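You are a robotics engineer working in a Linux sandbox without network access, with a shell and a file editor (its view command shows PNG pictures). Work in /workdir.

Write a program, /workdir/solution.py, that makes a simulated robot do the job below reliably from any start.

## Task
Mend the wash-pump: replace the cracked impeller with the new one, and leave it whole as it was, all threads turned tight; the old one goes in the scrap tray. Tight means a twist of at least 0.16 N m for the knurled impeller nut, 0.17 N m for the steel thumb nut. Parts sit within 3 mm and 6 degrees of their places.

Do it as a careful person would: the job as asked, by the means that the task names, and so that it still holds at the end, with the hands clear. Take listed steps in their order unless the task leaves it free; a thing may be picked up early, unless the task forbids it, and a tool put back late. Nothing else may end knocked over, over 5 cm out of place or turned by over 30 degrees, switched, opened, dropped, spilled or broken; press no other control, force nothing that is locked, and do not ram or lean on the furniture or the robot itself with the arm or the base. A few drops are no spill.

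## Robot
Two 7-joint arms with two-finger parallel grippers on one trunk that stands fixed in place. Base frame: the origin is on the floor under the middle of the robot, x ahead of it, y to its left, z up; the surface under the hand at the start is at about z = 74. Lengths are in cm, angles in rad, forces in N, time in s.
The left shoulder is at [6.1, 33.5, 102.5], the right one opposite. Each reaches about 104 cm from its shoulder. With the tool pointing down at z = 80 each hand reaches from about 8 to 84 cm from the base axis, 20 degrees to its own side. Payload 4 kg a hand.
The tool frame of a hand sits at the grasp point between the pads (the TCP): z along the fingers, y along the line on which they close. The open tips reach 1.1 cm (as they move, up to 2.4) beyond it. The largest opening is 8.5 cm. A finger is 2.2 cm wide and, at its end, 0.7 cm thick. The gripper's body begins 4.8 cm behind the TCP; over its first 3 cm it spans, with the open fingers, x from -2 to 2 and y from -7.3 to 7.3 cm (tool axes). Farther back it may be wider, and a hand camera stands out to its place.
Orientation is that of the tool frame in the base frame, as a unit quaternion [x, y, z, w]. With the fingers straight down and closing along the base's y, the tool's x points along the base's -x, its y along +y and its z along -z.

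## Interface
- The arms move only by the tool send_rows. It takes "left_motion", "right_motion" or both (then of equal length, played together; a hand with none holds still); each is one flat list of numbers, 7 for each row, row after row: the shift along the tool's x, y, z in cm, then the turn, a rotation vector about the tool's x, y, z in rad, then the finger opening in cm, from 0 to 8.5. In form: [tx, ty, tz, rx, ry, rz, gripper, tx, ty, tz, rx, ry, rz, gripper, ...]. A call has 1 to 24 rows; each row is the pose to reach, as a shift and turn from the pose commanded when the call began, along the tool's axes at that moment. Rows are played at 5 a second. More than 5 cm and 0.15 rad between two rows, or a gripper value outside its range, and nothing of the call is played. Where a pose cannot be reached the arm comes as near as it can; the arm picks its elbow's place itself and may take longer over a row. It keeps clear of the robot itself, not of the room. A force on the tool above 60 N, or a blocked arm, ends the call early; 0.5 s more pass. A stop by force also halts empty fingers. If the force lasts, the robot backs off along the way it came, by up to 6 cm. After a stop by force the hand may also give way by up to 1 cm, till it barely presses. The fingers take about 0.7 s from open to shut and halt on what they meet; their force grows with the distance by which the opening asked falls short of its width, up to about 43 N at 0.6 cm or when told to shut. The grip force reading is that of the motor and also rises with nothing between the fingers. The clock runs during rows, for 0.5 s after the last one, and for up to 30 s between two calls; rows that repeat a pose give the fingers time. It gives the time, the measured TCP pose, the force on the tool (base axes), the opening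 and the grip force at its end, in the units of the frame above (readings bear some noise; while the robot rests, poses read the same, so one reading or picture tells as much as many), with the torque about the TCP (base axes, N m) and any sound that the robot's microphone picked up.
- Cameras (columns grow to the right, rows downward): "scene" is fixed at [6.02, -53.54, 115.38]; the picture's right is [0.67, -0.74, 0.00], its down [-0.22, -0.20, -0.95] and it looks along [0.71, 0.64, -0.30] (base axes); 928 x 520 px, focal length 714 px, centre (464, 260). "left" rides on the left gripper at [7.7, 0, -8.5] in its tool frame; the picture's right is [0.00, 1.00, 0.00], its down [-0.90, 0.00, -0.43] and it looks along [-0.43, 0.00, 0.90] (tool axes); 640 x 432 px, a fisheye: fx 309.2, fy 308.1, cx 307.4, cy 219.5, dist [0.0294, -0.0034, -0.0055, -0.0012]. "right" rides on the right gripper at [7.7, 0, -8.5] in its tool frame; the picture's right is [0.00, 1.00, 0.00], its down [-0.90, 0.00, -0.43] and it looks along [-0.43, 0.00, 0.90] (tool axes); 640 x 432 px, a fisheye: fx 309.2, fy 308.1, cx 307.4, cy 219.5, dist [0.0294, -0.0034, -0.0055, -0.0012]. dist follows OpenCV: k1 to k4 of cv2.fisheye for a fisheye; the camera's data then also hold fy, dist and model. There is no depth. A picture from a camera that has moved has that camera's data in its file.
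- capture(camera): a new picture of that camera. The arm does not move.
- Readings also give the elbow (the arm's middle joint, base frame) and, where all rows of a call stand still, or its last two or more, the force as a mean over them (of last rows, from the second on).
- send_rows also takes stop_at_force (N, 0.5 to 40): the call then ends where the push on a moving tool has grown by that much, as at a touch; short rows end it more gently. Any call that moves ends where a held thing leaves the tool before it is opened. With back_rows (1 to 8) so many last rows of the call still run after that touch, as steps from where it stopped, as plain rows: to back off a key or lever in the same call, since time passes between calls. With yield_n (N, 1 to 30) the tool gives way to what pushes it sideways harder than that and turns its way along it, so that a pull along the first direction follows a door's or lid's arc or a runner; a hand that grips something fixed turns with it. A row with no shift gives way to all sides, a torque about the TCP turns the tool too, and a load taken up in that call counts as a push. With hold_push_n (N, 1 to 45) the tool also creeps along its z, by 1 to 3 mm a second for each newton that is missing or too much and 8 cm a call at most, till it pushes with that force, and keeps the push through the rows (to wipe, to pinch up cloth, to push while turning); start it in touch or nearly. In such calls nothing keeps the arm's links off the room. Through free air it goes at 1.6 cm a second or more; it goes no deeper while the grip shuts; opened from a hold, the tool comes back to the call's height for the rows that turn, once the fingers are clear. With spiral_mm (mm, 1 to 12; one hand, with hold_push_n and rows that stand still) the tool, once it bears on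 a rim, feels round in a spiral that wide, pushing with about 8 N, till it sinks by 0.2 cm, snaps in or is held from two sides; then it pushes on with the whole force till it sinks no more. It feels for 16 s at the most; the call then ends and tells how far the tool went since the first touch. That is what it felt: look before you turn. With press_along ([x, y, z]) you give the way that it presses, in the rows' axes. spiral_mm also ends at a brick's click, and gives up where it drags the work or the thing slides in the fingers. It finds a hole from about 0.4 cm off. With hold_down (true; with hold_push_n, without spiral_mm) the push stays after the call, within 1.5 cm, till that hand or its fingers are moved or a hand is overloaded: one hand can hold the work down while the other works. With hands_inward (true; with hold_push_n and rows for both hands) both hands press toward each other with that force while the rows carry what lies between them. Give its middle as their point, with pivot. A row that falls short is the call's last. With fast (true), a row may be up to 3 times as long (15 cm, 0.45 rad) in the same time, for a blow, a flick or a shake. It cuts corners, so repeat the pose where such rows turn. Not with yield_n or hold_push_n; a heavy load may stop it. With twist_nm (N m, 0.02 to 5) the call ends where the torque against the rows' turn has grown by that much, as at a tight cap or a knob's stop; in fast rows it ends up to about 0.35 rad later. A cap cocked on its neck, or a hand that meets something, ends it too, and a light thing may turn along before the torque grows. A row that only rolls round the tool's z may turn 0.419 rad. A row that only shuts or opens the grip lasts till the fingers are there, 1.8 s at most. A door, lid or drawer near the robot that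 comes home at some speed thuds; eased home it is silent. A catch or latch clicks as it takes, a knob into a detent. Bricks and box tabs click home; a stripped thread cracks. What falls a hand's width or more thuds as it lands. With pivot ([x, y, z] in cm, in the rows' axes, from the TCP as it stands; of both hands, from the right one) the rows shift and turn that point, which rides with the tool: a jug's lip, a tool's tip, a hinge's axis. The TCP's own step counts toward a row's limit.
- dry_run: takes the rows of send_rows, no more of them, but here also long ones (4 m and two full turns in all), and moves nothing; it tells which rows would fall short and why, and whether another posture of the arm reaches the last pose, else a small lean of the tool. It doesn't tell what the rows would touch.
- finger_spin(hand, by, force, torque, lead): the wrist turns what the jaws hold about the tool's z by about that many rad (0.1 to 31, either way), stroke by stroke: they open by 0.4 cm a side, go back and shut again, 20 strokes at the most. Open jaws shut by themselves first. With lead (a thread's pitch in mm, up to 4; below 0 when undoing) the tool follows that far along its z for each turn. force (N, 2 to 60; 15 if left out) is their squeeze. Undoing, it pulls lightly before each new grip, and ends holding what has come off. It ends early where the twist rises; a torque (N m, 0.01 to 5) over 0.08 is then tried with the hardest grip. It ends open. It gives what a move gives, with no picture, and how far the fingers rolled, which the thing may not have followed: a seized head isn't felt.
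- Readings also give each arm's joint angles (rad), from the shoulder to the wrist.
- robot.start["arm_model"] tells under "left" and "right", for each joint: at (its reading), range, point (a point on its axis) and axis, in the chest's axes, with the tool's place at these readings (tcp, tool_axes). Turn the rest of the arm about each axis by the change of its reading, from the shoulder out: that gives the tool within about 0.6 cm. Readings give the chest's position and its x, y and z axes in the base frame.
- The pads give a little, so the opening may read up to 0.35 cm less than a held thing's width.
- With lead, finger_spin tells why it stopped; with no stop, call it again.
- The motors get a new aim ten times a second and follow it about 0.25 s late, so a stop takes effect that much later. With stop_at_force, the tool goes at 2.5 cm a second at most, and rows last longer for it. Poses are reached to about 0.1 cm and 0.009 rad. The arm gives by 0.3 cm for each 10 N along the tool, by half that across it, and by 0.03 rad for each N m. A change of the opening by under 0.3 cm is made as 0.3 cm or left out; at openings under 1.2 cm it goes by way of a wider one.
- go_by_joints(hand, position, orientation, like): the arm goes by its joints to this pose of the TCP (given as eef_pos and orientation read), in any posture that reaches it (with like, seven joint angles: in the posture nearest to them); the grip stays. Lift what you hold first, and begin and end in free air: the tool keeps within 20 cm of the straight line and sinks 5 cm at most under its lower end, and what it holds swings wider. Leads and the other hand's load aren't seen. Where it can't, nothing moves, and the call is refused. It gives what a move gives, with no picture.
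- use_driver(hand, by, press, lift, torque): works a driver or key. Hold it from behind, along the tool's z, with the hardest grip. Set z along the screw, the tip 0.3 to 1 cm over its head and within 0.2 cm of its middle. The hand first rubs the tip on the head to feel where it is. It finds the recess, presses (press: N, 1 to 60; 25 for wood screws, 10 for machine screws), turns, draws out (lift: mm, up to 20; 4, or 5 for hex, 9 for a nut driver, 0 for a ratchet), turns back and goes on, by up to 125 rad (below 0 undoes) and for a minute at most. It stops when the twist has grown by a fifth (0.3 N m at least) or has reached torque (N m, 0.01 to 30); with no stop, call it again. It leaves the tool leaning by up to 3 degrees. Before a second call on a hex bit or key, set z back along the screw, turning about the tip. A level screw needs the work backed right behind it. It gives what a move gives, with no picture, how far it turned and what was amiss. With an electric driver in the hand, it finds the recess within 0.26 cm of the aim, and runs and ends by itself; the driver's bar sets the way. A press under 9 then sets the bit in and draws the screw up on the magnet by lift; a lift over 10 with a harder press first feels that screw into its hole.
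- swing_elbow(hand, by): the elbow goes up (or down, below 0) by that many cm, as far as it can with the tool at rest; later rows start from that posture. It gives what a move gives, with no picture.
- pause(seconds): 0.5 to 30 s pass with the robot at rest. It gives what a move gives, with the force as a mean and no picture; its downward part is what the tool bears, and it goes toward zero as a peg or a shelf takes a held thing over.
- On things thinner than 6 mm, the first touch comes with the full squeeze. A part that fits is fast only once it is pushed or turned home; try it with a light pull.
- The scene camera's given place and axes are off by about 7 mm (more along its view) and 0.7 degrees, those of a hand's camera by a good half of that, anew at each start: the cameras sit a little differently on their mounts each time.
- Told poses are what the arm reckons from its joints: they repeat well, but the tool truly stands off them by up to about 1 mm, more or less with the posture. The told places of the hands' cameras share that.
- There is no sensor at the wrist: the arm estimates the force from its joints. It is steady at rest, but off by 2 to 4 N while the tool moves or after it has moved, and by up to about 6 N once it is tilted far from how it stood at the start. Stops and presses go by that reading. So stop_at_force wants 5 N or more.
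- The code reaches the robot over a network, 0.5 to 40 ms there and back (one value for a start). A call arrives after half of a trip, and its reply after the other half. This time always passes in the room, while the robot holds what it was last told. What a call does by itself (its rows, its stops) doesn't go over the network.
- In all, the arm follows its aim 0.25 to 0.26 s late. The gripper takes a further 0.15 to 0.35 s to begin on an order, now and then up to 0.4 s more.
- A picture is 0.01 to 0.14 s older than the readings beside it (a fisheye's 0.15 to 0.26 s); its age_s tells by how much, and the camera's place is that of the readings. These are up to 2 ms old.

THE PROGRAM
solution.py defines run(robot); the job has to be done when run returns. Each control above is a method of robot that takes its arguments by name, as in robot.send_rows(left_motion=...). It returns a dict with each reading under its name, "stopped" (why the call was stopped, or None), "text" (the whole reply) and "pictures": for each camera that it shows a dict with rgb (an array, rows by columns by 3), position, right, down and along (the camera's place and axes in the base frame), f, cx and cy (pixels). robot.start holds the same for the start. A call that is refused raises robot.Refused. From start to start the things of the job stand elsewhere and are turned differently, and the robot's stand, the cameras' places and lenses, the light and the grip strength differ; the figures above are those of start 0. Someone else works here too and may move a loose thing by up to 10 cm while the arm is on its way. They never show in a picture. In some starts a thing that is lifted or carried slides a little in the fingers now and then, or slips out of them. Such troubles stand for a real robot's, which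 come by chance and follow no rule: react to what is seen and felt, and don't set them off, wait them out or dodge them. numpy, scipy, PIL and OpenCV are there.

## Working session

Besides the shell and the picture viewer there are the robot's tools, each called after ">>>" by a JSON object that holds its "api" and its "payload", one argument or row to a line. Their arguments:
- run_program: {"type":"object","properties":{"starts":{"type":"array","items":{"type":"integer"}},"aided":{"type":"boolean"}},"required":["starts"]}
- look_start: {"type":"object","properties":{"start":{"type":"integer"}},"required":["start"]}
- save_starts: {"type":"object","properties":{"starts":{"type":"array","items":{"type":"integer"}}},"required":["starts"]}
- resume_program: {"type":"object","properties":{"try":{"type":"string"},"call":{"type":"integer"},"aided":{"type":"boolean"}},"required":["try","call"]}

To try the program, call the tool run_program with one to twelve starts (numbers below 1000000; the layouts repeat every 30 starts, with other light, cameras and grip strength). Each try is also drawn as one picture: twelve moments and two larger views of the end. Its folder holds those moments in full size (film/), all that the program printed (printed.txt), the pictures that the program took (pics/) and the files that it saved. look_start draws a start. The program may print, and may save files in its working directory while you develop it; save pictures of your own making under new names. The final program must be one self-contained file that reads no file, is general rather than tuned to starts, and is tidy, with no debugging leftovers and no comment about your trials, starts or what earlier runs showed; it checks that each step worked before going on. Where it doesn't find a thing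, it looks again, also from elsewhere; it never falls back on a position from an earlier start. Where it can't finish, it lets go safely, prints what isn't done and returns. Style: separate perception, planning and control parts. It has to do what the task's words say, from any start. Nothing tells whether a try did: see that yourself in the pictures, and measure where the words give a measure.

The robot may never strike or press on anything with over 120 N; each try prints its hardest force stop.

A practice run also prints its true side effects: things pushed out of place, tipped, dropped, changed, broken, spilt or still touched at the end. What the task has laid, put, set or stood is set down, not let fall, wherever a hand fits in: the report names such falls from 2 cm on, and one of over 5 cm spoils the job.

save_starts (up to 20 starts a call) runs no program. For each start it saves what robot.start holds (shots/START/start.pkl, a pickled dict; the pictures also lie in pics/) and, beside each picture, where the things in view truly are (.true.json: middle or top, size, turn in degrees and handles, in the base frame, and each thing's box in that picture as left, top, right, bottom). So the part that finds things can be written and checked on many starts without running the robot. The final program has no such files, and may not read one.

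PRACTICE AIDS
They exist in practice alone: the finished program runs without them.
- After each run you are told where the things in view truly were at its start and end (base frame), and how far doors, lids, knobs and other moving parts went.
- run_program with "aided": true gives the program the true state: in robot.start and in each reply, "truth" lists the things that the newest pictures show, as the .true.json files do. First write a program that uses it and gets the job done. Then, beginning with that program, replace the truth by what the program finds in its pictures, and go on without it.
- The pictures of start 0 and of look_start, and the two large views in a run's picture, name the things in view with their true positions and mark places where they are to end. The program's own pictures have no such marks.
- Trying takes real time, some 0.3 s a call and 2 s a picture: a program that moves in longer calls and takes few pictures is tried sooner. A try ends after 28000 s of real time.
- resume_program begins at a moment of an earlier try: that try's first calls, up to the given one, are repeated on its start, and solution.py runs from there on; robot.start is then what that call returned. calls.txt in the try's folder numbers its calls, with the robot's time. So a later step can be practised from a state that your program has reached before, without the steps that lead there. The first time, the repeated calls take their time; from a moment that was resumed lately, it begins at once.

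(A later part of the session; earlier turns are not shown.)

```bash
cd /workdir && cat src/p3_vision.py src/p4_find.py
```

```text
# ----------------------------------------------------------------------------
# Perception: pictures, and fitting a known shape to their edges
# ----------------------------------------------------------------------------

class Mount:
    """How far the hand camera sits off its told place: shift and turn in its own axes."""

    SPREAD = np.array([0.4, 0.4, 0.4, 0.008, 0.008, 0.008])

    def __init__(self):
        self.error = np.zeros(6)


class View:
    """One picture of the hand camera."""

    def __init__(self, picture, opening, mount):
        self.mount = mount
        self.told = Pose(picture["position"], Rotation.from_matrix(
            np.array([picture["right"], picture["down"], picture["along"]]).T).as_matrix())
        self.focal = np.float32([picture["f"], picture["fy"]])
        self.centre = np.float32([picture["cx"], picture["cy"]])
        self.distortion = np.float32([*picture["dist"][::-1], 1.0])
        self.rgb = cv2.GaussianBlur(np.asarray(picture["rgb"], np.float32) / 255, (0, 0), 0.7)
        lab = cv2.cvtColor(self.rgb, cv2.COLOR_RGB2Lab) * np.float32([1, 1.5, 1.5])
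        self.slope_u = cv2.Sobel(lab, -1, 1, 0, scale=1 / 8)
        self.slope_v = cv2.Sobel(lab, -1, 0, 1, scale=1 / 8)
        self.clear = self._clear_of_fingers(opening)

    @cached_property
    def grain(self):
        """Which way the edges run around each pixel, as the doubled angle of their normal."""
        uu, vv, uv = ((a * b).sum(2) for a, b in ((self.slope_u,) * 2, (self.slope_v,) * 2,
                                                 (self.slope_u, self.slope_v)))
        field = np.dstack([uu - vv, 2 * uv]) * (self.clear / (uu + vv + 16))[..., None]
        return cv2.GaussianBlur(field, (0, 0), 1.2)

    def lens(self, rays):
        off_axis = np.hypot(rays[..., 0], rays[..., 1]) + 1e-9
        angle = np.minimum(np.arctan2(off_axis, rays[..., 2]), 1.5)
        bent = angle * np.polyval(self.distortion, angle ** 2)
        return rays[..., :2] * (bent / off_axis)[..., None] * self.focal + self.centre

    def _clear_of_fingers(self, opening):
        """Mask of the pixels that show the room."""
        mask = np.zeros(self.rgb.shape[:2], np.uint8)
        cv2.circle(mask, tuple(int(c) for c in self.centre), 335, 1, -1)
        mask[:3] = mask[-35:] = mask[:, :3] = mask[:, -3:] = 0
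        inner, tip = opening / 2 - 0.35, finger_reach(opening) + 0.3
        for side in (-1, 1):
            for outline in ([(inner, tip), (inner + 1.5, tip), (inner + 2.0, -1.5), (inner, -1.5)],
                            [(inner, 0.0), (inner + 3.2, 0.0), (7.8, -4.5), (min(inner, 1.5), -4.5)]):
                corners = np.array([(x, side * y, z) for y, z in outline for x in (-2.0, 1.5)])
                pixels = self.lens((corners - CAMERA_PLACE) @ CAMERA_AXES)
                cv2.fillConvexPoly(mask, cv2.convexHull(pixels.astype(np.int32)), 0)
        return mask.astype(np.float32)

    def camera(self, error=None):
        error = self.mount.error if error is None else error
        return Pose(self.told.to_world(error[:3]), self.told.axes @ rotation(error[3:]))

    def project(self, points, error=None):
        return self.lens(self.camera(error).to_own(points))

    @staticmethod
    def sample(image, pixels):
        """The image's values at a 2-D array of pixel places."""
        return cv2.remap(image, pixels.astype(np.float32), None, cv2.INTER_LINEAR)

    def shows(self, pixels):
        return self.sample(self.clear, pixels) > 0.99

    def nearest_edges(self, pixels, normals, reach):
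        """Offset along each normal to the likeliest edge, and that edge's strength (0 to 1)."""
        offsets = np.arange(-reach - 1.0, reach + 1.25, 0.5)
        places = pixels[:, None] + offsets[None, :, None] * normals[:, None]
        du, dv = self.sample(self.slope_u, places), self.sample(self.slope_v, places)
        nu, nv = normals[:, 0, None, None], normals[:, 1, None, None]
        across = ((du * nu + dv * nv) ** 2).sum(2)
        along = ((du * nv - dv * nu) ** 2).sum(2)
        slope = np.sqrt(np.maximum(across - along, 0))
        before, here, after = slope[:, :-2], slope[:, 1:-1], slope[:, 2:]
        strength = np.where((here > before) & (here >= after), here ** 2 / (here ** 2 + 9.0), 0)
        best = np.argmax(strength * here ** 0.25 * np.exp(-(offsets[1:-1] / reach) ** 2), axis=1)
        rows = np.arange(len(pixels))
        a, b, c = before[rows, best], here[rows, best], after[rows, best]
        between = np.clip(0.25 * (c - a) / np.maximum(2 * b - a - c, 1e-6), -0.25, 0.25)
        return offsets[1:-1][best] + between, strength[rows, best]


class Match:
    """A shape's visible edge points in one view, each paired with the picture's nearest edge."""

    def __init__(self, view, shape, pose, reach):
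        self.view = view
        points, tangents = shape.seen_from(pose.to_own(view.camera().origin))
        pixels = view.project(pose.to_world(points))
        run = view.project(pose.to_world(points + 0.02 * tangents)) - pixels
        normals = run[:, ::-1] * [1, -1] / (np.linalg.norm(run, axis=1, keepdims=True) + 1e-9)
        shown = view.shows(pixels[None])[0]
        self.points, self.pixels, self.normals = points[shown], pixels[shown], normals[shown]
        self.offsets = self.strength = np.zeros(0)
        if shown.any():
            self.offsets, self.strength = view.nearest_edges(self.pixels, self.normals, reach)

    def weights(self, scale):
        return self.strength / (1 + (self.offsets / scale) ** 2) ** 2

    def shift(self, pose, error=None):
        """How far the points move along their normals with another pose or mount."""
        moved = self.view.project(pose.to_world(self.points), error)
        return ((moved - self.pixels) * self.normals).sum(1)


ON_TABLE = np.array([3.0, 3.0, 0.0, 0.0, 0.0, 0.0])
TURNING = np.array([3.0, 3.0, 0.0, 0.0, 0.0, 0.3])
TIPPING = np.array([3.0, 3.0, 0.0, 0.2, 0.2, 0.3])
ON_SEAT = np.array([0.05, 0.05, 0.3, 0.0, 0.0, 0.0])
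FREE = np.array([3.0, 3.0, 1.0, 0.2, 0.2, 0.3])


def fit_shape(views, shape, pose, freedom, reaches=(8, 5, 3, 2, 2), calibrate=False):
    """Moves pose (within freedom) till the shape's edges lie on those of the views.

    With calibrate the camera's mount is estimated too. Returns the pose and the
    share of the visible outline that the pictures confirm.
    """
    mount = views[0].mount
    spread = np.concatenate([freedom, Mount.SPREAD * calibrate])
    free = np.flatnonzero(spread)
    for reach in reaches:
        normal = np.diag(1 / spread[free] ** 2)
        right = -np.concatenate([np.zeros(6), mount.error])[free] / spread[free] ** 2
        for view in views:
            match = Match(view, shape, pose, reach)
            probes = np.eye(12)[free] * 1e-3
            slopes = np.array([match.shift(pose.nudged(p[:6]), mount.error + p[6:]) for p in probes]) * 1e3
            weighted = slopes * match.weights(0.6 * reach)
            normal += weighted @ slopes.T
            right += weighted @ match.offsets
        step = np.zeros(12)
        step[free] = np.linalg.solve(normal, right)
        pose = pose.nudged(step[:6])
        mount.error = mount.error + step[6:]
    return pose, agreement(views, shape, pose)


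def agreement(views, shape, pose):
    votes = np.concatenate([Match(view, shape, pose, 2).weights(1.8) for view in views])
    return votes.sum() / max(len(votes), 0.25 * len(views) * shape.size)


def evidence(view, shape, origins, axes, most_points):
    """A quick, lenient score of the shape at each of many origins."""
    typical = Pose(origins.mean(0), axes)
    points, tangents = shape.seen_from(typical.to_own(view.camera().origin))
    pick = np.linspace(0, len(points) - 1, min(most_points, len(points))).astype(int)
    camera = view.camera()
    places = camera.to_own(origins).astype(np.float32)[:, None]
    turn = (axes.T @ camera.axes).astype(np.float32)
    rays = places + points[pick].astype(np.float32) @ turn
    pixels = view.lens(rays)
    run = view.lens(rays + 0.05 * tangents[pick].astype(np.float32) @ turn) - pixels
    du, dv = run[..., 0], run[..., 1]
    grain = view.sample(view.grain, pixels)
    return ((grain[..., 0] * (dv * dv - du * du) - grain[..., 1] * 2 * du * dv) / (du * du + dv * dv + 1e-9)).mean(1)


def likely_places(view, shape, centre, radius, count, axes=np.eye(3), most_points=36):
    """The best few origins for a shape with these axes within radius of centre."""
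    step = max(0.01 * np.linalg.norm(view.camera().origin - centre), radius / 150)
    span = np.arange(-radius, radius + step, step)
    grid = centre + np.stack([*np.meshgrid(span, span, indexing="ij"), np.zeros((len(span),) * 2)], -1)
    score = np.array([evidence(view, shape, row, axes, most_points) for row in grid], np.float32)
    peak = score >= cv2.dilate(score, np.ones((7, 7), np.uint8))
    return grid[peak][np.argsort(-score[peak])[:count]]


def likely_turns(view, shape, place, pivot, tilts, count):
    """The best few poses of a shape that has its point pivot where an upright one at place has it."""
    poses = [Pose(place + pivot - axes @ pivot, axes)
             for axes in (rotation(tilt) @ rotation(UP * yaw)
                          for tilt in tilts for yaw in np.arange(0, 2 * math.pi, 0.1))]
    scores = [evidence(view, shape, pose.origin[None], pose.axes, 250)[0] for pose in poses]
    return [poses[i] for i in np.argsort(scores)[::-1][:count]]


# ----------------------------------------------------------------------------
# Perception: finding the pump, the parts, the tray and the free table top
# ----------------------------------------------------------------------------

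PUMP_SURE = 0.6
PUMP_KEPT = 0.5
PART_SURE = 0.55
PART_KEPT = 0.4
SEAT_SURE = 0.44
TRAY_SURE = 0.4
TRAY_KEPT = 0.28
UPRIGHT = [np.zeros(3)]
LEANING = UPRIGHT + [0.12 * heading(angle) for angle in np.radians(range(0, 360, 60))]


def best_fit(view, shape, guesses, freedom):
    fits = [fit_shape([view], shape, guess, freedom) for guess in guesses]
    return max(fits, key=lambda fit: fit[1], default=(None, 0.0))


def find_pump(view, shape, centre, radius, covered):
    """The pump's pose if the view shows it within radius of centre, else None."""
    if covered:
        marks, pivot, tilts, freedom = Shape().add(PIPE_MOUTH, UP * 9.6), UP * PIPE_TOP, LEANING, FREE
    else:
        marks, pivot, tilts, freedom = Shape().circle(7.2, FLANGE_TOP, depth=1.0), UP, UPRIGHT, TURNING
    for place in likely_places(view, marks, at_height(centre, TABLE), radius, 2):
        pose, score = best_fit(view, shape, likely_turns(view, shape, place, pivot, tilts, 3), freedom)
        if score > PUMP_SURE:
            return pose
    return None


def refind(view, shape, pose, freedom):
    """The best fit of a shape that stands within a few centimetres of pose, turned about the same."""
    places = likely_places(view, shape, pose.origin, 3.0, 4, pose.axes, 200)
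    return best_fit(view, shape, [Pose(place, pose.axes) for place in places], freedom)


def calibrate_on(views, shape, pose):
    """Fits the pump and the camera's mount to views from all sides. Returns the pose and its worst score."""
    fits = [(view, *refind(view, shape, pose, FREE)) for view in views]
    sightings = [(view, alone) for view, alone, score in fits if score > PUMP_KEPT]
    if len(sightings) < 2:
        return pose, 0.0
    middles = [alone.to_world(UP * FLANGE_TOP)[:2] for _, alone in sightings]
    rise = np.mean([resting(alone).origin[2] - alone.origin[2] for _, alone in sightings])
    rows = [np.hstack([np.eye(2), -view.told.axes[:2]]) for view, _ in sightings]
    rows += [[0, 0, *views[0].told.axes[2]], 0.05 * np.eye(5)[2:]]
    solution = np.linalg.lstsq(np.vstack(rows), np.concatenate([*middles, [rise, 0, 0, 0]]), rcond=None)[0]
    views[0].mount.error = views[0].mount.error + [*solution[2:], 0, 0, 0]
    pose = sightings[0][1].nudged([*solution[:2] - middles[0], 0, 0, 0, 0])
    for reaches in ((8, 6, 4, 3), (3, 2, 2)):
        pose = fit_shape(views, shape, resting(pose), TIPPING, reaches, calibrate=True)[0]
    pose = fit_shape(views, shape, resting(pose), TURNING, (2, 2), calibrate=True)[0]
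    return pose, min(agreement([view], shape, pose) for view in views)


def resting(pump):
    """The pump's pose with the lowest corner of its base plate on the table."""
    if pump.level:
        return Pose.upright(at_height(pump.origin, TABLE), pump.yaw)
    lowest = min(pump.to_world([*corner, 0.0])[2] for corner in PLATE_CORNERS)
    return Pose(pump.origin + UP * (TABLE - lowest), pump.axes)


def part_freedom(kind):
    return TURNING if kind.marks or len(kind.yaws) > 1 else ON_TABLE


def fit_part(views, kind, pose):
    """Fits a part from a rough pose, again and again till it stays put."""
    for _ in range(5):
        before, (pose, score) = pose, fit_shape(views, kind.shape, pose, part_freedom(kind))
        if flat_distance(pose.origin, before.origin) < 0.15 and abs(wrap(pose.yaw - before.yaw)) < 0.015:
            break
    return pose, score / kind.contrast


def spot_part(view, kind, last, radius, possible):
    """The likely poses of a part within radius of its last pose and at that height, each with its score."""
    guesses = []
    for axes in (rotation(UP * (last.yaw + yaw)) for yaw in kind.yaws):
        places = likely_places(view, kind.marks or kind.shape, last.origin, radius, 20, axes)
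        for place in [place for place in places if possible(view, place)][:4]:
            guesses += likely_turns(view, kind.shape, place, UP, UPRIGHT, 2) if kind.marks else [Pose(place, axes)]
    return [fit_shape([view], kind.shape, guess, part_freedom(kind)) for guess in guesses]


def witnesses(views, place, possible):
    return [view for view in views if possible(view, place) and view.shows(view.project(place[None, None]))[0, 0]]


def find_part(views, kind, last, radius, possible):
    """The pose of a part that at least two views agree on, else None, and its score.

    A view counts for a place only if possible(view, place) holds.
    """
    fits = [(None, 0.0)]
    for view in views:
        for pose, score in spot_part(view, kind, last, radius, possible):
            seeing = witnesses(views, pose.origin, possible) if score > PART_SURE * kind.contrast else []
            if len(seeing) > 1:
                fits.append(fit_part(seeing, kind, pose))
    return max(fits, key=lambda fit: fit[1] if fit[1] > PART_SURE else 0.0)


CELL = 0.4
GRID = np.stack(np.meshgrid(np.arange(38, 104, CELL), np.arange(-78, 50, CELL), [TABLE], indexing="ij"), -1)[:, :, 0]


def disc(radius):
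    return cv2.getStructuringElement(cv2.MORPH_ELLIPSE, (2 * round(radius / CELL) + 1,) * 2)


def cells_near(point, radius):
    return np.linalg.norm(GRID[..., :2] - point[:2], axis=2) < radius


def cell_of(points):
    cells = np.clip(np.round((points[..., :2] - GRID[0, 0, :2]) / CELL).astype(int), 0, np.array(GRID.shape[:2]) - 1)
    return cells[..., 0], cells[..., 1]


def distance_to_box(pose, corner):
    """Per cell, the distance to the level rectangle that has this corner in the pose's frame."""
    return np.linalg.norm(np.maximum(abs(pose.to_own(GRID)[..., :2]) - corner, 0), axis=2)


def tints(view, height):
    """Per cell of the grid: is it shown, its brightness, and its red over green and green over blue."""
    pixels = view.project(GRID + UP * height)
    light = np.log(view.sample(view.rgb, pixels) + 0.03)
    return view.shows(pixels), light[..., 1], light[..., :2] - light[..., 1:]


def find_tray(view):
    """The red tray's pose if the view shows it, else None."""
    shown, light, tint = tints(view, TRAY_HEIGHT / 2)
    red = shown & (tint[..., 0] - np.maximum(tint[..., 1], 0) > 0.2) & (light + tint[..., 0] > -1.5)
    red = cv2.morphologyEx(red.astype(np.uint8), cv2.MORPH_CLOSE, disc(0.8))
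    count, labels, stats, _ = cv2.connectedComponentsWithStats(cv2.morphologyEx(red, cv2.MORPH_OPEN, disc(1.2)))
    guesses = []
    for label in range(1, count):
        if 50 < stats[label, cv2.CC_STAT_AREA] * CELL ** 2 < 220:
            middle, _, angle = cv2.minAreaRect(GRID[labels == label][:, :2].astype(np.float32))
            guesses += [Pose.upright(at_height(middle, TABLE), math.radians(angle + turn)) for turn in (0, 90)]
    pose, score = best_fit(view, tray_shape(), guesses, TURNING)
    return pose if score > TRAY_SURE else None


def bare_wood(view, around):
    """The cells where the view shows the bare top of the table that the point around lies on."""
    shown, light, tint = tints(view, 0.0)
    sample = shown & cells_near(around, 28) & (GRID[..., 0] > around[0] - 8) & (tint.sum(2) > 0.2)
    if sample.sum() < 500:
        return np.zeros(shown.shape, bool)
    wood = np.median(tint[sample], axis=0)
    depth = tint @ wood / (wood @ wood)
    hue = tint @ [wood[1], -wood[0]] / np.linalg.norm(wood)
    step = cv2.morphologyEx(depth.astype(np.float32), cv2.MORPH_GRADIENT, np.ones((3, 3), np.uint8))
    bare = shown & (abs(depth - 1) < 0.5) & (abs(hue) < 0.12) & (step < 0.2)
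    bare &= light > np.median(light[sample]) - 0.9
    count, labels = cv2.connectedComponents(cv2.morphologyEx(bare.astype(np.uint8), cv2.MORPH_OPEN, disc(1.6)))
    return np.isin(labels, [label for label in range(1, count) if (sample & (labels == label)).sum() > 300])


class TableMap:
    """Per cell, how far the table's edge and the nearest foreign thing are."""

    def __init__(self, views, around, known):
        """known lists (place, radius) of the job's own things, which are no clutter."""
        votes = np.sum([bare_wood(view, around) for view in views], axis=0)
        chances = np.sum([view.shows(view.project(GRID)) for view in views], axis=0)
        cells = np.argwhere((votes >= 2) & (votes > 0.5 * chances))[:, ::-1]
        top = np.zeros(votes.shape, np.uint8)
        cv2.fillConvexPoly(top, cv2.convexHull(np.vstack([cells, cells + [0, len(top)]]).astype(np.int32)), 1)
        explained = np.any([votes > 0] + [cells_near(place, radius) for place, radius in known], axis=0)
        clutter = cv2.morphologyEx(top * ~explained, cv2.MORPH_OPEN, disc(3.2))
        self.to_edge = cv2.distanceTransform(top, cv2.DIST_L2, 5) * CELL
        self.to_clutter = np.minimum(cv2.distanceTransform(1 - clutter, cv2.DIST_L2, 5) * CELL, 99)
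        self.clutter = GRID[::5, ::5][clutter[::5, ::5] > 0]
```

```bash
cd /workdir && cat src/p5_plan.py
```

```text
# ----------------------------------------------------------------------------
# Planning: reach, clearance, and where things are put down
# ----------------------------------------------------------------------------

WRIST_BACK = 31.0           # from the TCP to the wrist
ARM_LENGTH = 72.5           # from the shoulder to the wrist, not quite stretched
PUMP_REACH = 62.5           # the pump's shaft stands no farther from the shoulder while it is worked on
PART_REACH = 70.5
ROLL_RANGE = 2.7            # to either side of the middle yaw
FINGERTIP = 2.33
BITE = 1.3
HAND_RADIUS = 11.5
HOVER = 4.6                 # the hand looks at a part from this far above its grasp point
WIDE_OPEN = 8.5
CRUISE = 3.3                # a part is carried this far over the bare table
TIGHT = 1.2                 # by so much the gaps between berths may shrink where room is short
TIPPING_PITCH = 1.32        # with the TCP at this height, the hand just clears the table
TIPPING_HEIGHT = 3.1
ROW_TURN = 0.14


class Stance:
    """The tool's orientation: straight down, rolled to yaw, then leant by a level rotation vector."""

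    def __init__(self, yaw, lean=(0.0, 0.0, 0.0)):
        self.yaw = yaw
        self.lean = np.array(lean, float)

    @classmethod
    def pitched(cls, yaw, pitch):
        """Leant with both fingertips level, the camera going up; down for a pitch below 0."""
        return cls(yaw, np.cross(UP, heading(yaw)) * pitch)

    @property
    def axes(self):
        return rotation(self.lean) @ rotation(UP * self.yaw) @ np.diag([-1.0, 1.0, -1.0])

    @property
    def slant(self):
        return float(np.linalg.norm(self.lean))

    def turned(self, angle):
        return Stance(self.yaw + angle, rotation(UP * angle) @ self.lean)

    def toward(self, other, share):
        return Stance(self.yaw + (other.yaw - self.yaw) * share, self.lean + (other.lean - self.lean) * share)

    def turn_to(self, other):
        return abs(other.yaw - self.yaw) + np.linalg.norm(other.lean - self.lean)

    def reaches(self, point):
        return np.linalg.norm(point - WRIST_BACK * self.axes[:, 2] - SHOULDER) <= ARM_LENGTH


def outward(point):
    return heading(bearing(point - SHOULDER))


def middle_yaw(point):
    """The tool's yaw at this point when the wrist's roll joint is in the middle of its range."""
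    return bearing(point - SHOULDER) - 2.95


def usable_yaw(yaw, point):
    return middle_yaw(point) + wrap(yaw - middle_yaw(point))


def camera_outward(point):
    """The yaw at which the camera points away from the shoulder."""
    return usable_yaw(bearing(point - SHOULDER) + math.pi, point)


def upright_stances(point):
    return [Stance(yaw) for yaw in middle_yaw(point) + np.linspace(-2.4, 2.4, 21)]


def stroke_start(point, way):
    """The stance from which the wrist turns a nut farthest; way is 1 to tighten, -1 to undo."""
    return Stance(middle_yaw(point) + way * ROLL_RANGE)


def drawn_in(point, good):
    """The point, moved level toward the shoulder till good(point) holds."""
    places = (point - outward(point) * distance for distance in np.arange(0.0, 30.0, 0.5))
    return next(filter(good, places), point)


def hand_spheres(opening):
    """The hand as points (tool frame) with the radius that each keeps clear above itself."""
    half = [(0.0, opening / 2 + 0.4, finger_reach(opening), 1.2), (0.0, opening / 2 + 1.6, -1.5, 1.6),
            (0.0, 5.2, -4.0, 2.2), (0.0, 1.6, -4.8, 2.5)]
    trunk = [(0.0, 0.0, z, 4.2) for z in (-7.8, -13.0, -19.0, -25.0)] + [(-2.0, 0.0, -7.8, 3.1)]
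    return np.array(half + [(x, -y, z, r) for x, y, z, r in half] + trunk + [(7.7, 0.0, -6.0, 3.5)])


def clearance(tcp, stance, opening, obstacles):
    """The least level gap between the hand and the obstacles (x, y, radius, top) that rise to it."""
    spheres = hand_spheres(opening)
    places = Pose(tcp, stance.axes).to_world(spheres[:, :3])
    gaps = np.linalg.norm(places[:, None, :2] - obstacles[:, :2], axis=2) - spheres[:, 3:] - obstacles[:, 2]
    lowest = places[:, 2:] - spheres[:, 3:] * math.sin(stance.slant)
    return np.where(lowest < obstacles[:, 3] + 0.4, gaps, 99.0).min()


def merit(tcp, stance, opening, obstacles, near):
    """How well a stance suits at this place: room round the hand, reach, and little turning from the yaw near."""
    strain = max(abs(stance.yaw - middle_yaw(tcp)) - 2.5, 0) + 4 * (not stance.reaches(tcp + UP * HOVER))
    room = clearance(tcp, stance, opening, obstacles)
    return min(5 * room, room, 1.5) - 5 * strain - 0.1 * abs(stance.yaw - near)


def grasp_point(part_pose, kind, stance):
    """Where the TCP goes to take the part. Leaning fingers reach past its axis, and no deeper than upright ones."""
    height = kind.grip - FINGERTIP + 1.1 * math.sin(stance.slant) + BITE * math.cos(stance.slant)
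    return part_pose.to_world(UP * height) - (FINGERTIP - BITE) * stance.axes[:, 2]


class Bench:
    """What stands where."""

    def __init__(self):
        self.thumb_nuts = [Part(THUMB_NUT, STUD_CIRCLE * heading(angle) + UP * 10.2, name=f"thumb nut {number}")
                           for number, angle in enumerate(STUD_ANGLES, 1)]
        self.cover = Part(COVER, UP * 9.6)
        self.ring = Part(RING, UP * 7.6)
        self.impeller_nut = Part(IMPELLER_NUT, UP * 10.5)
        self.collar = Part(COLLAR, UP * 9.7)
        self.old_impeller = Part(IMPELLER, UP * 7.9, name="cracked impeller")
        self.new_impeller = Part(IMPELLER, UP * 7.9, fitted=False, name="new impeller")
        self.kept = [*self.thumb_nuts, self.cover, self.ring, self.impeller_nut, self.collar]
        self.parts = [*self.kept, self.old_impeller, self.new_impeller]
        self.pump = None
        self.tray = None
        self.table = None
        self.berths = {}            # the places kept free for the parts that come off
        self.spoilt = []            # (place, radius) where a part could not be put down

    @property
    def closed(self):
        return all(part.seated for part in (self.cover, *self.thumb_nuts))

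    def pump_shape(self):
        """The pump as it is now. Parts that have play on it only hide things."""
        shape = body_shape()
        for part in self.parts:
            if part.fitted:
                firm = (part.kind.lead > 0 and part.seated) or (part is self.cover and self.closed)
                shape.add(part.kind.shape, part.place, edges=firm)
        return shape

    def seat_of(self, part):
        return self.pump.carrying(Pose.upright(part.place))

    def loose(self, but=None):
        return [part for part in self.parts if part.pose is not None and part is not but]

    def obstacles(self, but=None, pump=True, clutter=True):
        """Upright cylinders (x, y, radius, top) round all that stands on the table."""
        bodies = [(part.pose, [(0, 0, part.kind.radius, min(part.kind.height, 2.1)),
                               (0, 0, min(part.kind.radius, 3.0), part.kind.height)]) for part in self.loose(but)]
        bodies.append((self.tray, [(x, y, 0.3, TRAY_HEIGHT) for x, y in along(TRAY_CORNERS + TRAY_CORNERS[:1], 45)]))
        if pump:
            drums = [(x, y, 0.3, PLATE_TOP) for x, y in along(PLATE_CORNERS + PLATE_CORNERS[:1], 59)]
            drums += [(0, 0, 7.2, FLANGE_TOP), (0, 0, 3.4, PIN_TOP)]
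            drums += [(*nut.seat[:2], 1.3, PIN_TOP) for nut in self.thumb_nuts]
            drums += [(5.2, 0, 1.7, PIN_TOP), (0, 0, 2.7, 12.2), (0, 0, 1.9, PIPE_TOP)] * self.cover.fitted
            bodies.append((self.pump, drums))
        things = [np.insert(pose.to_world([x, y, top]), 2, radius)
                  for pose, drums in bodies if pose is not None for x, y, radius, top in drums]
        if clutter and self.table is not None:
            things += [(x, y, 1.0, TABLE + 27) for x, y, _ in self.table.clutter]
        return np.array(things + [(0, 0, 0, TABLE)])

    def highest_along(self, start, end, radius, pump=True):
        """The top of the tallest thing that comes within radius of the way."""
        things = self.obstacles(pump=pump, clutter=False)
        way = np.linspace(start[:2], end[:2], 30)
        gaps = np.linalg.norm(way[:, None] - things[:, :2], axis=2).min(0) - things[:, 2]
        return max([TABLE, *things[gaps < radius, 3]])

    def room_to_turn(self, point):
        return self.table is None or point[2] > TABLE + 27 or self.table.to_clutter[cell_of(point)] > HAND_RADIUS

    def could_stand(self, part, view, place):
        """Whether the view could show the part at this place on the table, the pump's base plate or its flange."""
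        x, y, z = self.pump.to_own(place)
        if place[2] < TABLE + 0.1:
            borne = self.table.to_edge[cell_of(place)] > 0 and self.table.to_clutter[cell_of(place)] > 0
        else:
            borne = (np.abs([x, y]) < PLATE_CORNERS[2]).all() if z < 1.0 else 3.0 < math.hypot(x, y) < 7.2
        if not borne:
            return False
        if any(flat_distance(place, other.pose.origin) < min(other.kind.radius, 3.3) + 0.5
               for other in self.loose(part)):
            return False
        top = self.pump.to_own(place + UP * part.kind.height)
        return not self.pump_shape().hidden(top[None], self.pump.to_own(view.camera().origin))[0]

    def carry_way(self, kind, grip, ends, stances):
        """The hand's poses, row by row, on the way where a fall would do least harm: low, and over bare table."""
        shares = np.linspace(0, 1, 80)
        body = np.vstack([hand_spheres(kind.width), [*grip.origin, kind.radius]])
        offsets = np.array([body[:, :3] @ stances[0].toward(stances[1], share).axes.T for share in shares])
        hang = body[:, 3] * math.sin(max(stance.slant for stance in stances)) - offsets[..., 2]
        things = self.obstacles(clutter=False)

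        def profile(corners):
            way = along([at_height(corner, 0.0) for corner in corners], len(shares))
            run = np.linalg.norm(way[1] - way[0])
            places = way[:, None] + offsets
            gaps = np.linalg.norm(places[:, :, None, :2] - things[:, :2], axis=3) - body[:, 3:] - things[:, 2]
            lowest = (np.where(gaps < 0.9, things[:, 3] + 0.6, 0).max(2).clip(TABLE + CRUISE) + hang).max(1)
            ramps = 3.0 * run * np.maximum(abs(np.arange(len(way))[:, None] - np.arange(len(way))) - 1, 0)
            way[:, 2] = (lowest - ramps).max(1)
            fall = (way[:, 2] - hang[:, -1] - TABLE) / PIN_TOP
            astray = (gaps[:, -1].min(1) < 0.3) | (self.table.to_edge[cell_of(way)] < 4.0)
            barred = (self.table.to_clutter[cell_of(places)] < body[:, 3] + 0.5).any(1)
            barred |= [not stances[0].toward(stances[1], share).reaches(point) for share, point in zip(shares, way)]
            return way, run * (0.1 + fall ** 2 + 5 * fall * astray + 30 * barred).sum()

        detours = [[self.pump.origin + radius * heading(angle)] for radius in (10.0, 14.0)
                   for angle in np.radians(range(0, 360, 20))]
        way = min((profile([ends[0], *detour, ends[1]]) for detour in [[], *detours]), key=lambda plan: plan[1])[0]
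        turn = 1.5 / ROW_TURN * stances[0].turn_to(stances[1]) + 1e-6
        corners = np.column_stack([np.vstack([ends[0], way, ends[1]]), turn * np.array([0, *shares, 1])])
        count = math.ceil(np.linalg.norm(np.diff(corners, axis=0), axis=1).sum() / 1.5)
        return [Pose(row[:3], stances[0].toward(stances[1], row[3] / turn).axes) for row in along(corners, count + 1)[1:]]

    def taking_stance(self, part, near, berth):
        """How to take the part so that the hand need not turn on its way: upright, unless it cannot get there so."""
        kind, pose = part.kind, self.seat_of(part) if part.fitted else part.pose
        here, there = self.obstacles(but=part, pump=not part.fitted), self.obstacles(but=part)
        here = np.vstack([here[here[:, 3] > pose.origin[2] + 0.1], here[-1]])

        def score(stance):
            point = grasp_point(pose, kind, stance)
            total = merit(point, stance, kind.gap, here, near) - (2.4 + 2 * stance.slant) * (stance.slant > 0)
            total -= 2 * sum(abs(wrap(stance.yaw - yaw, math.pi)) < 0.4 for yaw in part.blocked)
            if berth is not None:
                return min(total, merit(point + berth - pose.origin, stance, kind.gap, there, near))
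            on_pump = stance.yaw + (self.pump.yaw - pose.yaw) * kind.keyed
            return total - 5 * max(abs(wrap(on_pump - middle_yaw(self.pump.origin))) - 2.5, 0)

        yaws = [usable_yaw(pose.yaw + 2 * math.pi * way / kind.ways, pose.origin) for way in range(kind.ways)]
        pitches = [0.0] if part.fitted else kind.leans
        return max((Stance.pitched(yaw, pitch) for yaw in yaws for pitch in pitches), key=score)

    def leaving_stance(self, kind, grip, stances, place, near):
        """The best of these stances to put the held part down at a place."""
        things = self.obstacles()
        return max(stances, key=lambda stance: merit(place - stance.axes @ grip.origin, stance, kind.gap, things, near))

    def fitting_stance(self, part, load, stance):
        """How to hold a part over its seat, if it has the pose load at this stance."""
        seat = self.seat_of(part)
        if stance.slant < 0.02:
            stance = Stance(stance.yaw)
        if part.kind.keyed:
            yaw = usable_yaw(stance.yaw + seat.yaw - load.yaw, seat.origin)
        else:
            yaw = np.clip(stance.yaw, middle_yaw(seat.origin) - 2.5, middle_yaw(seat.origin) + 2.5)
        return stance.turned(yaw - stance.yaw)

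    def pump_stance(self, place):
        """How to take the pump by its inlet pipe: the farther out it is carried, the more the tool leans outward.

        That brings the arm's own weight nearer to the shoulder, which could not bear both otherwise.
        """
        ends = (self.pump.origin, place)
        farthest = max(ends, key=lambda end: flat_distance(end, SHOULDER))
        slant = np.interp(flat_distance(farthest, SHOULDER), (58.0, 69.0), (0.4, 0.9))
        return Stance.pitched(camera_outward(farthest), slant)

    def scrap_stance(self, grip, near):
        """Where in the tray the held impeller is put, and with what stance: it leans only to reach a far tray."""
        spot = at_height(self.tray.origin - 1.6 * outward(self.tray.origin), TABLE + TRAY_FLOOR)
        for pitch in np.arange(0.0, 1.2, 0.02):
            leaning = Stance.pitched(camera_outward(spot), pitch)
            if leaning.reaches(spot - leaning.axes @ grip.origin + UP * HOVER):
                break
        stances = [leaning] if pitch else upright_stances(spot)
        return spot, self.leaving_stance(IMPELLER, grip, stances, spot, near)

    def in_tray(self, point):
        return (abs(self.tray.to_own(point)[:2]) < TRAY_CORNERS[2]).all()

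    def free_places(self, part, pump, berths, keep_off=(), slack=0.0):
        """The places where the part can stand, those near its seat and clear of the table's edge first."""
        radius = part.kind.radius
        fits = (self.table.to_edge > min(radius + 2.0, 6.0) - slack / 2) & (self.table.to_clutter > max(radius + 2.0, 7.0))
        fits &= cells_near(SHOULDER, PART_REACH) & ~cells_near(pump.origin, max(12.5, radius + 8.5))
        fits &= distance_to_box(pump, PLATE_CORNERS[2]) > max(radius + 1.5, 3.5) - slack / 2
        fits &= distance_to_box(self.tray, TRAY_CORNERS[2]) > max(radius + 1.5, 4.0) - slack / 2
        for other in self.parts:
            place = berths.get(other) if other.pose is None else other.pose.origin
            if other is not part and place is not None:
                fits &= ~cells_near(place, radius + other.kind.radius + 2.5 - slack)
        for place, distance in keep_off:
            fits &= ~cells_near(place, distance)
        from_seat = np.linalg.norm(GRID[..., :2] - pump.to_world(part.seat)[:2], axis=2)
        cost = from_seat - 1.2 * np.minimum(self.table.to_edge, radius + 6.0)
        return GRID[fits][np.argsort(cost[fits])]

    def berth_for(self, part):
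        """Where to put a part down: if possible with room round the hand, and off the berths kept for the others."""
        choices = [self.free_places(part, self.pump, berths, self.spoilt, slack)
                   for berths, slack in product((self.berths, {}), (0.0, TIGHT))]
        things = self.obstacles(but=part)
        roomy = (place for place in chain(*choices[:2]) if any(
            clearance(place + UP * part.kind.grip, stance, part.kind.gap, things) > 0.5 for stance in upright_stances(place)))
        for place in chain(roomy, *choices):
            return place
        raise Failure(f"there is no room for the {part.name}")

    def tipping_place(self, part):
        """A free place, and a nearly level stance there with room behind it. It points aslant, to keep the wrist bent."""
        things = self.obstacles()
        for place, aslant in product(self.free_places(part, self.pump, {}, self.spoilt, TIGHT), (0.9, -0.9, 0.6, -0.6)):
            stance = Stance.pitched(camera_outward(place) + aslant, TIPPING_PITCH)
            if self.table.to_edge[cell_of(place)] > 5.0 and all(
                    clearance(place + UP * TIPPING_HEIGHT, way, part.kind.gap, things) > 0.5
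                    for way in (stance, Stance(stance.yaw))):
                return place, stance
        raise Failure(f"there is no room to turn the {part.name} over")

    def lay_out(self, pump, slack=TIGHT):
        """A berth for each part that comes off, or None if they do not all find one with up to that slack."""
        for tried in sorted({0.0, slack}):
            berths = {}
            for part in sorted(self.kept, key=lambda part: -part.kind.radius):
                places = self.free_places(part, pump, berths, slack=tried)
                if not len(places):
                    break
                berths[part] = places[0]
            else:
                return berths
        return None

    def pump_places(self, reach, slack):
        """The cells within reach where the pump can stand."""
        fits = cells_near(SHOULDER, reach) & (self.table.to_edge > 8.0 - slack)
        for corner in PLATE_CORNERS:
            sideways = self.pump.axes @ [*corner, 0] * [0, 1, 0]
            fits &= self.table.to_edge[cell_of(GRID + sideways)] > 0.9 - slack
        fits &= self.table.to_clutter > 14.0 - slack
        fits &= distance_to_box(self.tray, TRAY_CORNERS[2]) > PUMP_RADIUS + 1.0 - slack
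        if self.new_impeller.pose is not None:
            around = Pose.upright(self.new_impeller.pose.origin, self.pump.yaw)
            fits &= ~cells_near(around.origin, 13.2 - slack) & (distance_to_box(around, PLATE_CORNERS[2]) > 4.5 - slack)
        if not self.pump.level:
            raised_side = self.pump.origin - 5.5 * heading(bearing(self.pump.axes[:, 2]))
            fits &= ~cells_near(raised_side, 15.0 - slack)
        return fits

    def nearest_first(self, cells):
        return sorted(GRID[::2, ::3][cells[::2, ::3]], key=lambda place: flat_distance(place, self.pump.origin))

    def pump_stands_well(self):
        return (self.pump.level and self.pump_places(PUMP_REACH + 1.2, 1.5)[cell_of(self.pump.origin)]
                and self.lay_out(self.pump) is not None)

    def choose_work_place(self):
        """The nearest place for the pump that leaves room for all its parts, if possible with some to spare."""
        for slack, shifts in ((0.0, (0.0, -1.5, 1.5)), (0.8, (0.0, -1.0, 1.0)), (TIGHT, (0.0,))):
            for place in self.nearest_first(self.pump_places(PUMP_REACH + slack / 2, slack)):
                if all(self.lay_out(Pose.upright(place + [0, shift, 0], self.pump.yaw), slack) for shift in shifts):
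                    return place
        return None

    def choose_side_place(self):
        """Any place for the pump that frees what it stands on."""
        for slack in (0.0, 1.0, 2.0, 3.0):
            places = self.nearest_first(self.pump_places(PART_REACH, slack))
            if places:
                return places[0]
        return None

    def choose_spare_berth(self):
        """A place for the new impeller from where it leaves the pump a work place."""
        spare, pose = self.new_impeller, self.new_impeller.pose
        spare.pose = None
        place, berths = self.choose_work_place(), []
        if place is not None:
            pump = Pose.upright(place, self.pump.yaw)
            berths = self.free_places(spare, pump, self.lay_out(pump), [(place, 15.0), (self.pump.origin, 13.0)], TIGHT)
        spare.pose = pose
        return next(iter(berths), None)
```

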